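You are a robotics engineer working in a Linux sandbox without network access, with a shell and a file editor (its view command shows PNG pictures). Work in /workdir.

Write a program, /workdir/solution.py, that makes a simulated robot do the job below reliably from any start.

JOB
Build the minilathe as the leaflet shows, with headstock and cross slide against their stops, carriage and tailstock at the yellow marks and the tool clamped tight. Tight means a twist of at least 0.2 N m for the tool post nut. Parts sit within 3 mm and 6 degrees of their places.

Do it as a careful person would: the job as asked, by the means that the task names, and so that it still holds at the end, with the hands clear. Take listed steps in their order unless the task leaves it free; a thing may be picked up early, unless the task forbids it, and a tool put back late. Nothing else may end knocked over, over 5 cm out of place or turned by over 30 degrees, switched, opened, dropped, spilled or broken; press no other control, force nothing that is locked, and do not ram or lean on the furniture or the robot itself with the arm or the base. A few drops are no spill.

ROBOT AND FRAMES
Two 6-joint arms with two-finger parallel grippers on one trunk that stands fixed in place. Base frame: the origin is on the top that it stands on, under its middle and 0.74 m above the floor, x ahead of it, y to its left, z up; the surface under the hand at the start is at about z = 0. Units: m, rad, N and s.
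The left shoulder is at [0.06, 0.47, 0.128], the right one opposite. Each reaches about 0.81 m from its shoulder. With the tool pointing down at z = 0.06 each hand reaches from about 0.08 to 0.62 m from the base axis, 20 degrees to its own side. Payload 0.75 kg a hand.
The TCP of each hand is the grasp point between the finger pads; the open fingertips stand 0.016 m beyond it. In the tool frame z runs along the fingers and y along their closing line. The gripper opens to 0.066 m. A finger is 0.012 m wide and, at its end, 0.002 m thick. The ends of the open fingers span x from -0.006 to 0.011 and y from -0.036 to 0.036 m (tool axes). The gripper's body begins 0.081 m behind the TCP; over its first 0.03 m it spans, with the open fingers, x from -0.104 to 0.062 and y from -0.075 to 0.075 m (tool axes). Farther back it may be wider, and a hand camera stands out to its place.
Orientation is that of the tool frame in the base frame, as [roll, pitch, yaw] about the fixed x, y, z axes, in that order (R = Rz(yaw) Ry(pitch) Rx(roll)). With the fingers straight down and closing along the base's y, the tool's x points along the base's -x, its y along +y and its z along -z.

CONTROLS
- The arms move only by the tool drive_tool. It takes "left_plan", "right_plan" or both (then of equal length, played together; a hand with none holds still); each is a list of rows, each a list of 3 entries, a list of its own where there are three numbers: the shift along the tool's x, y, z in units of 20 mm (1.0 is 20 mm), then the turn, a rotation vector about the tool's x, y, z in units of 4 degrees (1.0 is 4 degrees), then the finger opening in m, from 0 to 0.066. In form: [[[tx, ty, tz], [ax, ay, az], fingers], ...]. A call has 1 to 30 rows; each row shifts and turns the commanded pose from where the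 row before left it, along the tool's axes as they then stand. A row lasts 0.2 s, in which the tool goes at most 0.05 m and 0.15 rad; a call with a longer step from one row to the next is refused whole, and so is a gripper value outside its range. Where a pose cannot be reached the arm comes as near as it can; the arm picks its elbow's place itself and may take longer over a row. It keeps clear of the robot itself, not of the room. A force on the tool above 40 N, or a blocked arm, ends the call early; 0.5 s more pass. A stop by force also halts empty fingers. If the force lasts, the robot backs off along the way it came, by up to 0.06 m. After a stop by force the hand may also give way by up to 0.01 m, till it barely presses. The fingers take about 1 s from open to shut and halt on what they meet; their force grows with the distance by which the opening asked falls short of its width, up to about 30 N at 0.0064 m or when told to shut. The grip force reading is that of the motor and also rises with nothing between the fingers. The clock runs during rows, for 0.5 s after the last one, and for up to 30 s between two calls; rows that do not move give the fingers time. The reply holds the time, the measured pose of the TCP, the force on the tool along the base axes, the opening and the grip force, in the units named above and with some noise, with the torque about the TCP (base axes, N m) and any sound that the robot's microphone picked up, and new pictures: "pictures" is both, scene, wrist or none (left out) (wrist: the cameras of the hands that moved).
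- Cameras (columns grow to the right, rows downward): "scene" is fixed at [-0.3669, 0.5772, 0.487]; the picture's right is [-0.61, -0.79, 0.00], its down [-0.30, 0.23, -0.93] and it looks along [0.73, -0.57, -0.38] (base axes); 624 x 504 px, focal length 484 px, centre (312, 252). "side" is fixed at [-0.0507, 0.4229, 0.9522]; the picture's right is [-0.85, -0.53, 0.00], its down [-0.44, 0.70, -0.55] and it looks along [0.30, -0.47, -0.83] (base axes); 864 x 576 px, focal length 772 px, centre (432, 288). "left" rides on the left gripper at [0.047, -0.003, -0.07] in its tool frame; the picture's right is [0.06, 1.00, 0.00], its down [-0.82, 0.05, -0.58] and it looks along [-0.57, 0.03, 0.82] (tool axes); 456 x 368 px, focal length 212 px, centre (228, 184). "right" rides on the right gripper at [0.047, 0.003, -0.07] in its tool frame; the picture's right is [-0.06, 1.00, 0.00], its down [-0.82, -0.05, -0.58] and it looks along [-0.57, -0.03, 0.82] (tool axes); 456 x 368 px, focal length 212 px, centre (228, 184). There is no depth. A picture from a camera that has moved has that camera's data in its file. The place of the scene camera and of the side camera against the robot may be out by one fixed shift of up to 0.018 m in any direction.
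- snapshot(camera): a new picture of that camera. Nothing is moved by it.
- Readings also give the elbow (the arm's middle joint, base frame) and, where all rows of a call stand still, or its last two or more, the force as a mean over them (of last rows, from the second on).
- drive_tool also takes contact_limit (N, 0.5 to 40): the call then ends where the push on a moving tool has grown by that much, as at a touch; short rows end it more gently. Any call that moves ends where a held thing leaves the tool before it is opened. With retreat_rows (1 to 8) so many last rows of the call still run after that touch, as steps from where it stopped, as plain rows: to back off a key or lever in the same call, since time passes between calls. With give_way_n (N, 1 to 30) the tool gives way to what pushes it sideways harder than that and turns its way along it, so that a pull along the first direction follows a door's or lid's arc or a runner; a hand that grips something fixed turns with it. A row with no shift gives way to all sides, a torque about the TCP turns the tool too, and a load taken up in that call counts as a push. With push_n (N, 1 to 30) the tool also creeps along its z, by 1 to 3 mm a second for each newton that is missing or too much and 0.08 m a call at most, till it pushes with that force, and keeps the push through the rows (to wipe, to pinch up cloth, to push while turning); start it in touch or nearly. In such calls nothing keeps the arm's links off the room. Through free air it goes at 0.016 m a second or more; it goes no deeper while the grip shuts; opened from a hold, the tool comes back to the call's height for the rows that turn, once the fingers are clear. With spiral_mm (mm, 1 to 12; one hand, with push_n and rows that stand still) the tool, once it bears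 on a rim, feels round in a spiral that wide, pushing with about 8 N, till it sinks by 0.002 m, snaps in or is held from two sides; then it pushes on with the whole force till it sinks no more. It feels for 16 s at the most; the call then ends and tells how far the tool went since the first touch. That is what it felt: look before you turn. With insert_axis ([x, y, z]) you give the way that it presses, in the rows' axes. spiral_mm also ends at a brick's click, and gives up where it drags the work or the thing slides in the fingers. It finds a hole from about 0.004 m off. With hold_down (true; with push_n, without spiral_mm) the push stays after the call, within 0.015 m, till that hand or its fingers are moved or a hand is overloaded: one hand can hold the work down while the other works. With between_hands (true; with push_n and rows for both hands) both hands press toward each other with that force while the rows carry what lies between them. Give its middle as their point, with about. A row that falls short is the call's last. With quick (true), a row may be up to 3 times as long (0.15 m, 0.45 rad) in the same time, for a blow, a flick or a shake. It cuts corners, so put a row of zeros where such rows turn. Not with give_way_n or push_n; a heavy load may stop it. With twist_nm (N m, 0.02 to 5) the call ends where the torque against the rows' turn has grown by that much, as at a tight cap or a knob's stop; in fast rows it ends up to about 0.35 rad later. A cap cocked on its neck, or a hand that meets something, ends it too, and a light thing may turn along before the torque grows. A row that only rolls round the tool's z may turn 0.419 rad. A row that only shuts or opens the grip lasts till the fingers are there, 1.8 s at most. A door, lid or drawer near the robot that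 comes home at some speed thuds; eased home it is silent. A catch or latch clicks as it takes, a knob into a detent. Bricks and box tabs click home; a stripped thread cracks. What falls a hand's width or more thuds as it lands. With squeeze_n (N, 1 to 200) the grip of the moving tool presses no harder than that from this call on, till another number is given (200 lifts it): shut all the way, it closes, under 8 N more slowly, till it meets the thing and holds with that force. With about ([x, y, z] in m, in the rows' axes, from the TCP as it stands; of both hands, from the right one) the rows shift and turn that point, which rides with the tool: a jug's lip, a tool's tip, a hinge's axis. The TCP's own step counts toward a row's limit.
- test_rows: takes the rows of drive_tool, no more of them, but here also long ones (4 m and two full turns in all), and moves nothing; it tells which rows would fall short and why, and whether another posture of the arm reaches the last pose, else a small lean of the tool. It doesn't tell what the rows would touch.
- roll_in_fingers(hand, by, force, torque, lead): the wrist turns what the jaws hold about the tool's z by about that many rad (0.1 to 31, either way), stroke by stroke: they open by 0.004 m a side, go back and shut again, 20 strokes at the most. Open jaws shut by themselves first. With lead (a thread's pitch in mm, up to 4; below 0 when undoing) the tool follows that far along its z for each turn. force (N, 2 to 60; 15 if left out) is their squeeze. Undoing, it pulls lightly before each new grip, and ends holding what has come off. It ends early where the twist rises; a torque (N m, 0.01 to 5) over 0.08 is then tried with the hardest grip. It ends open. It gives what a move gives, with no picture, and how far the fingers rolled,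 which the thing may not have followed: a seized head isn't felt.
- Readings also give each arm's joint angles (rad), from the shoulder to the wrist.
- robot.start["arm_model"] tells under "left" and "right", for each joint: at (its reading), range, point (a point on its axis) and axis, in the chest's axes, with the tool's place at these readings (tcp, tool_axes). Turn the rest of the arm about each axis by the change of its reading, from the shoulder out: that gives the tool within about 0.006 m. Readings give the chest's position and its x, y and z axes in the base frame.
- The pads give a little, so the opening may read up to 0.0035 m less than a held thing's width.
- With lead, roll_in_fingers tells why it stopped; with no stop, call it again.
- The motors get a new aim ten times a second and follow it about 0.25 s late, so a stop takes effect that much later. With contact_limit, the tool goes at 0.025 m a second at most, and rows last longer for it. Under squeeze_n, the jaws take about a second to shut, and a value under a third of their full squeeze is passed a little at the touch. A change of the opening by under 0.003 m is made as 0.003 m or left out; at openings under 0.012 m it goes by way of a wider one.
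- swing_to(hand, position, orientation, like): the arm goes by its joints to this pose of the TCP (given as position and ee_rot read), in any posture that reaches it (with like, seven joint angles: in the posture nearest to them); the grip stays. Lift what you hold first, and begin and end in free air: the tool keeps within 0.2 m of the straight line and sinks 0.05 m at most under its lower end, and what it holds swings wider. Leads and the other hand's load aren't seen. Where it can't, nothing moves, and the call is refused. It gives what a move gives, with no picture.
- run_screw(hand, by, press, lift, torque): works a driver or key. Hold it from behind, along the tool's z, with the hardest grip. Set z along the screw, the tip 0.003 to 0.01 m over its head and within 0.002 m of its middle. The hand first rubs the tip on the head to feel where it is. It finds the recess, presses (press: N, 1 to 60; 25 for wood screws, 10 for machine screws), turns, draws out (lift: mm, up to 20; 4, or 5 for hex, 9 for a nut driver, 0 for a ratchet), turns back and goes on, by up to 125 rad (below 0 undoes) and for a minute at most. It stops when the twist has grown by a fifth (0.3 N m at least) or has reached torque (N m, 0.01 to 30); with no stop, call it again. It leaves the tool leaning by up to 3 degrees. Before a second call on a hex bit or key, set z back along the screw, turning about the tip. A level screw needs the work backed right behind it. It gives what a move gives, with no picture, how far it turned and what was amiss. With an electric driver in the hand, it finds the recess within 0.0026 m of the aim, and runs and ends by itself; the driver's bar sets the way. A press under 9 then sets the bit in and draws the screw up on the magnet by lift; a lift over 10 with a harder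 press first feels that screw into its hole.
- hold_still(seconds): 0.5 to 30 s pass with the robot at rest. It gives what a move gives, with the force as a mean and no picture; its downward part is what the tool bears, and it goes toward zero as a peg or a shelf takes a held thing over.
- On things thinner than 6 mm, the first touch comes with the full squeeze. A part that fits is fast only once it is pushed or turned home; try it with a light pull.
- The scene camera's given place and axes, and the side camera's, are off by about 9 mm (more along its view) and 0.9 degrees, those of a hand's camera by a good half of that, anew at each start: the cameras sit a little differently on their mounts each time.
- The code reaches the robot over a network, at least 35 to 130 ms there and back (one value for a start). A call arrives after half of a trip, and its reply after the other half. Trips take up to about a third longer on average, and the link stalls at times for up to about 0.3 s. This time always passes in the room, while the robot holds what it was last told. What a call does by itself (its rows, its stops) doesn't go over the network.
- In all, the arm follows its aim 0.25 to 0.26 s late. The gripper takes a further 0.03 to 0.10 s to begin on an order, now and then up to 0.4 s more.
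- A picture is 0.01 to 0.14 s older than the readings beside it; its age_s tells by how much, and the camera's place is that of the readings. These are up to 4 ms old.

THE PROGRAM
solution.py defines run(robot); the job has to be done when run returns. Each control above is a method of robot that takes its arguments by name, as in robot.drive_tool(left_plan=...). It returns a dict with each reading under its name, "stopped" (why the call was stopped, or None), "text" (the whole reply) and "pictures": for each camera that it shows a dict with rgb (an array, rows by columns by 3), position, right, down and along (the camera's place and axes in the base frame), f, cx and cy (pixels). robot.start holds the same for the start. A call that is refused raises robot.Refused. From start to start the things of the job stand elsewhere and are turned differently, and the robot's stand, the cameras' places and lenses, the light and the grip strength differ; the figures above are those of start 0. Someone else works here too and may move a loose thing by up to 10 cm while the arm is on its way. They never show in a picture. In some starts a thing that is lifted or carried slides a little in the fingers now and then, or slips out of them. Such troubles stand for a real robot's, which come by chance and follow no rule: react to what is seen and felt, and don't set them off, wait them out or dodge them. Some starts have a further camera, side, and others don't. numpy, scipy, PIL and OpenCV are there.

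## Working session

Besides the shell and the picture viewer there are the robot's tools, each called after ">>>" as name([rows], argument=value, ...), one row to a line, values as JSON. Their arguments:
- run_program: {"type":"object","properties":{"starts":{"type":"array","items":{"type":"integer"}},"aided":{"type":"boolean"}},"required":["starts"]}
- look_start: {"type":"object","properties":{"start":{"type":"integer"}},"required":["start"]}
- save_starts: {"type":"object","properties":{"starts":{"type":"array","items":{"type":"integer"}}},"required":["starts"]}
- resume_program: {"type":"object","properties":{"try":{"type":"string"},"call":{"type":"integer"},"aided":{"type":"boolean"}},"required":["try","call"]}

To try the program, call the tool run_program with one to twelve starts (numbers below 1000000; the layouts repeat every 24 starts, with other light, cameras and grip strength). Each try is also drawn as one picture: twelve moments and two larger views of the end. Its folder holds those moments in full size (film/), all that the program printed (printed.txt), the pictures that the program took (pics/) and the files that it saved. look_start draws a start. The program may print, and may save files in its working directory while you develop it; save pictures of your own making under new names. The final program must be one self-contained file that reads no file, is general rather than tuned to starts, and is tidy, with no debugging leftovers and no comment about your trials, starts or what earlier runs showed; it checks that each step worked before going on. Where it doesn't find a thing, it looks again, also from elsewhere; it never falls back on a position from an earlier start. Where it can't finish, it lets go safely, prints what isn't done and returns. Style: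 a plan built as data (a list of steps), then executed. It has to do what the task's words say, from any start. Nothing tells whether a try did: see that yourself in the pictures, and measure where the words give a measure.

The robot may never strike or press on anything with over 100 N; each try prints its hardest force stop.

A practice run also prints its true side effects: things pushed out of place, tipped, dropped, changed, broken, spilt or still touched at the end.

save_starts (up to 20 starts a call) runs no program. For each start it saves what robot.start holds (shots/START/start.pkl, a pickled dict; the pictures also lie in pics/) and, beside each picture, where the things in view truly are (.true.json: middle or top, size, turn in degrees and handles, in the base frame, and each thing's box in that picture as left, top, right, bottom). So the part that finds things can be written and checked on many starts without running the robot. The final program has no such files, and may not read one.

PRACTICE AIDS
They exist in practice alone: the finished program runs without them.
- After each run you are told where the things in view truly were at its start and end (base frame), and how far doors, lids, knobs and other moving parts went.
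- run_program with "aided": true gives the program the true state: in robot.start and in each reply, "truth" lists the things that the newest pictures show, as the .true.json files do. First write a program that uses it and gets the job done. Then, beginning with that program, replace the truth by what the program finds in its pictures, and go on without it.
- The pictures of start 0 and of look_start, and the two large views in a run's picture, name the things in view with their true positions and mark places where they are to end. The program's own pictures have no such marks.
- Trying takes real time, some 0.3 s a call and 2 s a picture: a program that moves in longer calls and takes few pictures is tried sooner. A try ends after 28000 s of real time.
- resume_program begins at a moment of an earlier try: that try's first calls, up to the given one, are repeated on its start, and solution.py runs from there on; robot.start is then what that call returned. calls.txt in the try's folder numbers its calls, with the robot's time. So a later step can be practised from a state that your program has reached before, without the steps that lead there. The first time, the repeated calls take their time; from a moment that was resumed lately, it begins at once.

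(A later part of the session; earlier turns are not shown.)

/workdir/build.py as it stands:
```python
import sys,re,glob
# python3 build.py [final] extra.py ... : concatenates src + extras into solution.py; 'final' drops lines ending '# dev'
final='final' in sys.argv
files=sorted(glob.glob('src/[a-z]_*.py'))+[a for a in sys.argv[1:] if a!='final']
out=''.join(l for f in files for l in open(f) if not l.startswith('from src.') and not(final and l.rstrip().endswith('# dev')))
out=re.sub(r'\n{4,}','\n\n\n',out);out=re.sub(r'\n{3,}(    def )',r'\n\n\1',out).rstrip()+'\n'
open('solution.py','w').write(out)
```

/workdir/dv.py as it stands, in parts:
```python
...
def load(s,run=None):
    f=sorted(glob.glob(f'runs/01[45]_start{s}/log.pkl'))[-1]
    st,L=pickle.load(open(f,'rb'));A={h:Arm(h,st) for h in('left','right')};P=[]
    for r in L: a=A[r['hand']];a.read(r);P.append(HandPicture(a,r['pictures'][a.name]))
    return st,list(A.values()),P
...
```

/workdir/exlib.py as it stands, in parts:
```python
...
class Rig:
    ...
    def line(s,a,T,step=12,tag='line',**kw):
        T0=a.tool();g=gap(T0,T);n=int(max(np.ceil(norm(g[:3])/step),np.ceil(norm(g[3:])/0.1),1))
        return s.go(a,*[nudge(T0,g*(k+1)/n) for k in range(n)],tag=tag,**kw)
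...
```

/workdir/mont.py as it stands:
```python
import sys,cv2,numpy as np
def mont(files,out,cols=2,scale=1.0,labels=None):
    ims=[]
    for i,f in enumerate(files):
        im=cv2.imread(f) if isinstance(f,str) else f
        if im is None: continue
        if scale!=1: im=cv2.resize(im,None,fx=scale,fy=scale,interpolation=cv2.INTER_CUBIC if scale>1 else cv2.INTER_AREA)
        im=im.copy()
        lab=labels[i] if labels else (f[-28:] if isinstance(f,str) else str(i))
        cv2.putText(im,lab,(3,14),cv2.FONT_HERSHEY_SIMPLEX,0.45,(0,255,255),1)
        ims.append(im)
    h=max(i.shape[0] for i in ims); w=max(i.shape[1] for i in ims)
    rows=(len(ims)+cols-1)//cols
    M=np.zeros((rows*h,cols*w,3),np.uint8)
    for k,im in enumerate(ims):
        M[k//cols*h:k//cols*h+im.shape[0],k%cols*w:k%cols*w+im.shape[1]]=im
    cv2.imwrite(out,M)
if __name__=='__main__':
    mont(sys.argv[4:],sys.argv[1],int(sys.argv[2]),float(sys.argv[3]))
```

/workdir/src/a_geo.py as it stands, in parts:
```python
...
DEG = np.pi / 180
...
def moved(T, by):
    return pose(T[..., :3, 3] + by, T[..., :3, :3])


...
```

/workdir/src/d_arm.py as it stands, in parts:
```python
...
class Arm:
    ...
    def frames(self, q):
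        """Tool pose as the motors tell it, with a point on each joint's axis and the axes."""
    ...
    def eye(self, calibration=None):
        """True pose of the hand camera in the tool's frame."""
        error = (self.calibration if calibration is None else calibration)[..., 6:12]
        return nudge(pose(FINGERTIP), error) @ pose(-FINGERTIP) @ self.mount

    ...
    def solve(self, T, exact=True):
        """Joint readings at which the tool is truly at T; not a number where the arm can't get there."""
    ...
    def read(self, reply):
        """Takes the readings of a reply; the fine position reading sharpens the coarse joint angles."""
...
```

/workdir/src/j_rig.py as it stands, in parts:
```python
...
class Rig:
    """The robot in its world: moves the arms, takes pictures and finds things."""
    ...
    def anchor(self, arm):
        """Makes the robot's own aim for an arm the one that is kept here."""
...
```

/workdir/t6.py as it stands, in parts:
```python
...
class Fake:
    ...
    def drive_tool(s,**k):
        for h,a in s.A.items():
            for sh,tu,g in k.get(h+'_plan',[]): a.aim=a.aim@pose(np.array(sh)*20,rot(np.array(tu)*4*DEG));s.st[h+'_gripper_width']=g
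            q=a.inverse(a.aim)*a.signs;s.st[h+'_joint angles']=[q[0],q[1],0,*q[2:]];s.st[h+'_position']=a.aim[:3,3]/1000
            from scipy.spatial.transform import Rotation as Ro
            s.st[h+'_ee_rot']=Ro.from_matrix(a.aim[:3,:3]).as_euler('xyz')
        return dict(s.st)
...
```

View /workdir/v/a.png

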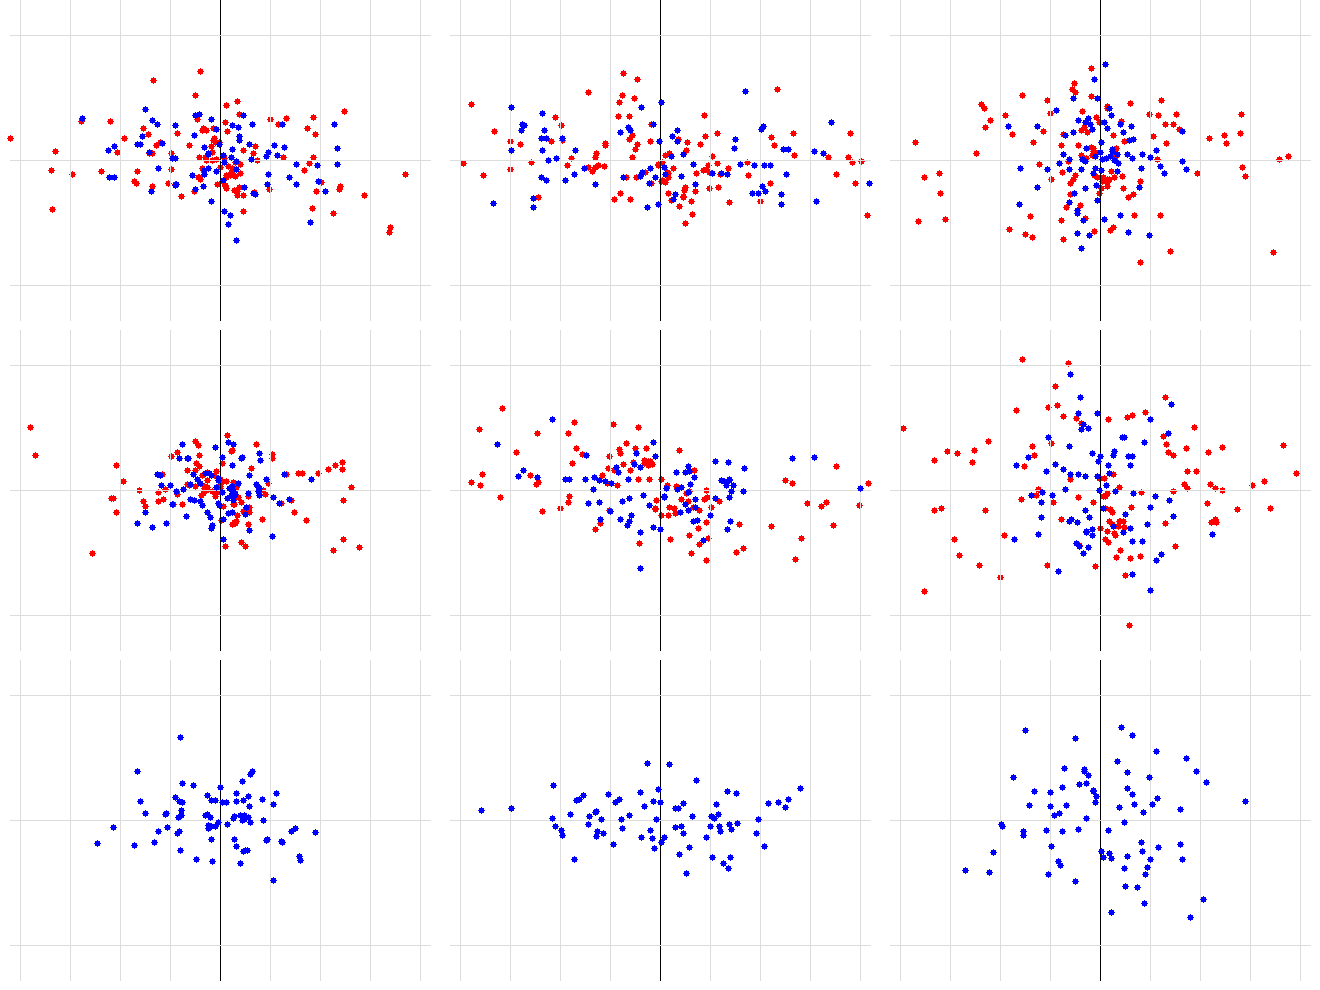

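```bash
cd /workdir && cat > exp11.py <<'EOF'

def run(robot):
    rig=Rig(robot);out=[];R=np.random.default_rng(1)
    arm=rig.arms[1];rig.anchor(arm)
    def send(aims,tag,**kw):
        rows,al=arm.rows(np.array(aims))
        for f in range(0,len(rows),30): r=robot.drive_tool(left_plan=rows[f:f+30])
        before=arm.q;arm.read(r);arm.aim=al[-1]
        out.append(dict(tag=tag,aims=np.array(al),q=arm.q,before=before,stop=r['stopped'],t=r['time'],**kw))
    q0=np.array([-40,25,55,15,70,20])*DEG
    send([q0,q0],'go');T0=arm.frames(q0)[0]
    ramp=list(np.arange(1,23))+list(np.arange(21,3,-1))
    for k in ramp: send([q0+np.eye(6)[5]*k*.12*DEG],'j6')
    for k in ramp: send([q0+np.eye(6)[4]*k*.12*DEG],'j5')
    for k in ramp: send([q0+np.eye(6)[1]*k*.12*DEG],'j2')
    for k in ramp: send([arm.solve(moved(T0,k*.5*np.array([-.77,.64,0])))],'radial')
    pickle.dump((out,{k:v for k,v in robot.start.items() if k!='pictures'}),open('steps.pkl','wb'))
EOF
python3 build.py exp11.py
```

```text
(no output)
```

>>> run_program(starts=[3])

```text
start 3: the program ran to its end; ended at 132 s after 162 calls; force stops 0; side effects: none; picture: runs/019_start3/film.png
truly, at the start (base frame, m): lathe bed middle [0.332, -0.154, 0.026], turned -90.0 degrees; headstock middle [0.465, -0.46, 0.038], turned 3.0 degrees; spindle gear middle [0.254, 0.21, 0.033], turned -89.0 degrees; motor unit middle [0.444, 0.128, 0.028], turned 38.0 degrees; gear guard middle [0.367, 0.213, 0.078], turned -89.0 degrees; lathe chuck middle [0.297, 0.149, 0.035], turned -92.0 degrees; carriage middle [0.333, -0.48, 0.029], turned 2.0 degrees; cross slide middle [0.193, 0.043, 0.038], turned 2.0 degrees; tool post middle [0.445, 0.011, 0.006], turned 139.0 degrees; turning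 tool middle [0.474, -0.175, 0.023], turned -93.0 degrees; clamp ring middle [0.233, -0.063, 0.004], turned -4.0 degrees; tailstock middle [0.54, -0.572, 0.03], turned 173.0 degrees; tail centre middle [0.355, -0.568, 0.028], turned 106.0 degrees; end stop middle [0.417, -0.638, 0.013], turned -74.0 degrees; handwheel middle [0.22, 0.15, 0.029], turned -89.0 degrees; handwheel middle [0.259, -0.561, 0.029], turned -80.0 degrees
truly, at the end (base frame, m): lathe bed middle [0.332, -0.154, 0.026], turned -90.0 degrees; headstock middle [0.465, -0.46, 0.038], turned 3.0 degrees; spindle gear middle [0.254, 0.21, 0.033], turned -89.0 degrees; motor unit middle [0.444, 0.128, 0.028], turned 38.0 degrees; gear guard middle [0.367, 0.213, 0.078], turned -89.0 degrees; lathe chuck middle [0.297, 0.149, 0.035], turned -92.0 degrees; carriage middle [0.333, -0.48, 0.029], turned 2.0 degrees; cross slide middle [0.193, 0.043, 0.038], turned 2.0 degrees; tool post middle [0.445, 0.011, 0.006], turned 139.0 degrees; turning tool middle [0.474, -0.175, 0.023], turned -93.0 degrees; clamp ring middle [0.233, -0.063, 0.004], turned -4.0 degrees; tailstock middle [0.54, -0.572, 0.03], turned 173.0 degrees; tail centre middle [0.355, -0.568, 0.028], turned 106.0 degrees; end stop middle [0.417, -0.638, 0.013], turned -74.0 degrees; handwheel middle [0.22, 0.15, 0.029], turned -89.0 degrees; handwheel middle [0.259, -0.561, 0.029], turned -80.0 degrees
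```

```bash
cd /workdir && cat > t40.py <<'EOF'
from lv import *
out,st=pickle.load(open('runs/019_start3/steps.pkl','rb'));q0=out[0]['aims'][-1]
im=np.full((800,1300,3),255,np.uint8);cols=[(0,0,0),(255,0,0),(0,160,0),(200,0,200),(0,0,255),(0,160,200)]
for y in np.arange(-1,3.6,.5): cv2.line(im,(0,int(600-y*160)),(1300,int(600-y*160)),(220,220,220));cv2.putText(im,str(y),(0,int(600-y*160)),0,.4,(0,0,0))
for j in range(6):
    for key,th in (('q',2),('aims',1)):
        v=np.array([(o[key].reshape(-1,6)[-1]-q0)[j]/DEG for o in out]);cv2.polylines(im,[np.c_[np.arange(len(v))*8+15,600-v*160].astype('i4')],False,cols[j],th)
    cv2.putText(im,f'j{j+1}',(40+40*j,20),0,.6,cols[j])
cv2.imwrite('v/a.png',im)
EOF
python3 t40.py
```

```text
(no output)
```

View /workdir/v/a.png

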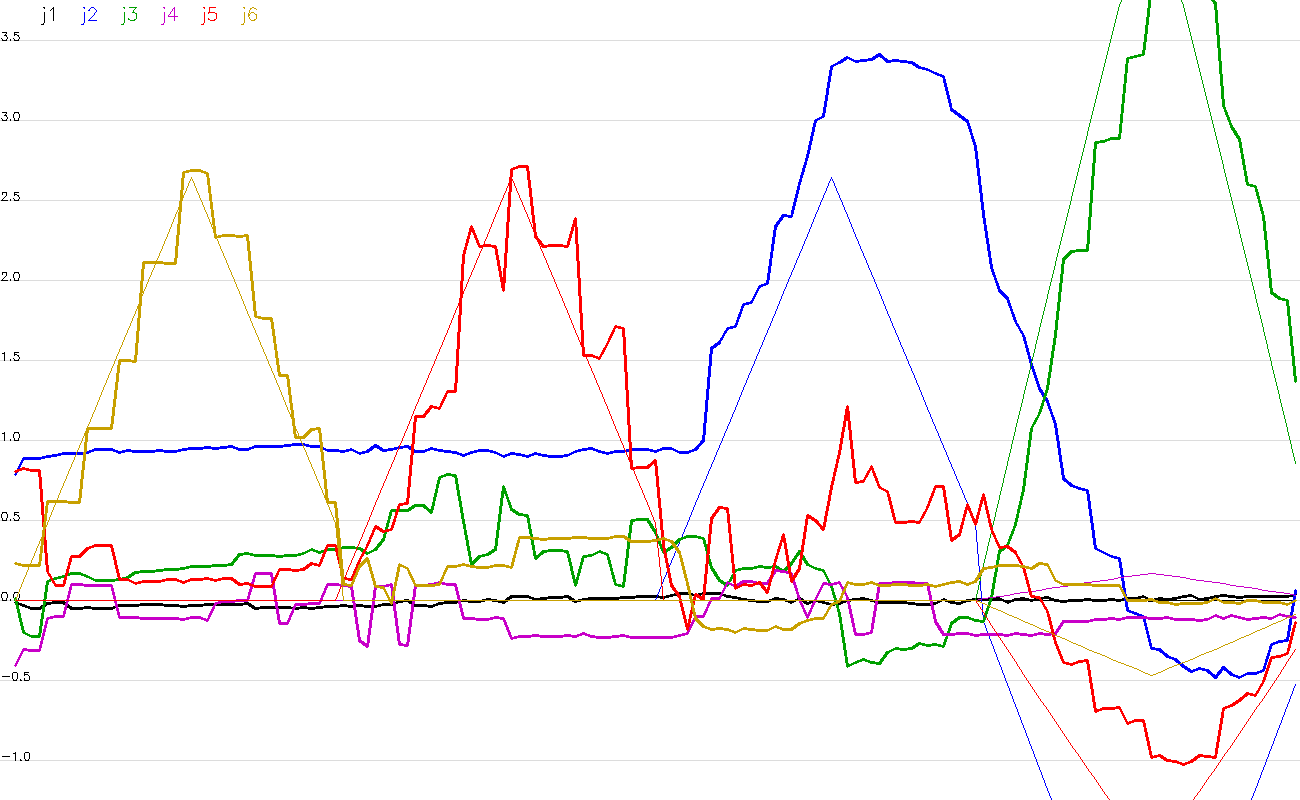

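```bash
cd /workdir
python3 lv.py 016_start2 97 97r 100 131 -S 3.6 -z 2.4 -y 200
```

```text
(no output)
```

View /workdir/v/a.png

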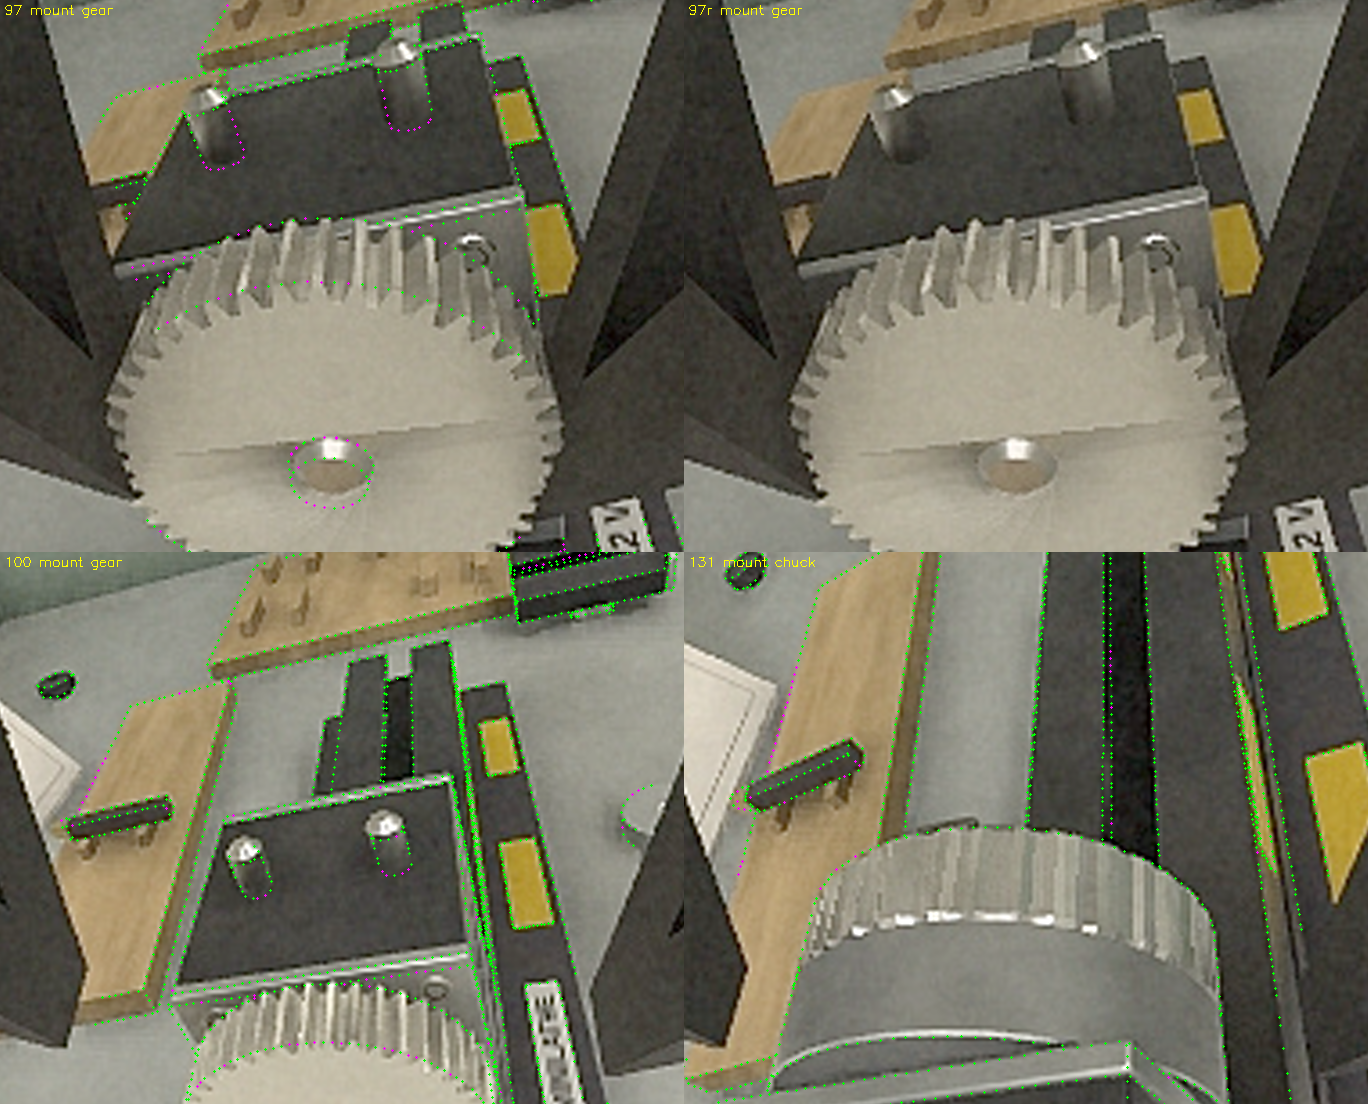

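```bash
cd /workdir && wc -l src/*.py devrun.py build.py lv.py
```

```text
   231 src/a_geo.py
   148 src/b_parts.py
   191 src/c_vis.py
   142 src/d_arm.py
   117 src/e_calib.py
   314 src/f_find.py
   119 src/g_world.py
   281 src/h_plan.py
    85 src/i_steps.py
   203 src/j_rig.py
   309 src/k_build.py
    38 devrun.py
     7 build.py
    40 lv.py
  2225 total
```

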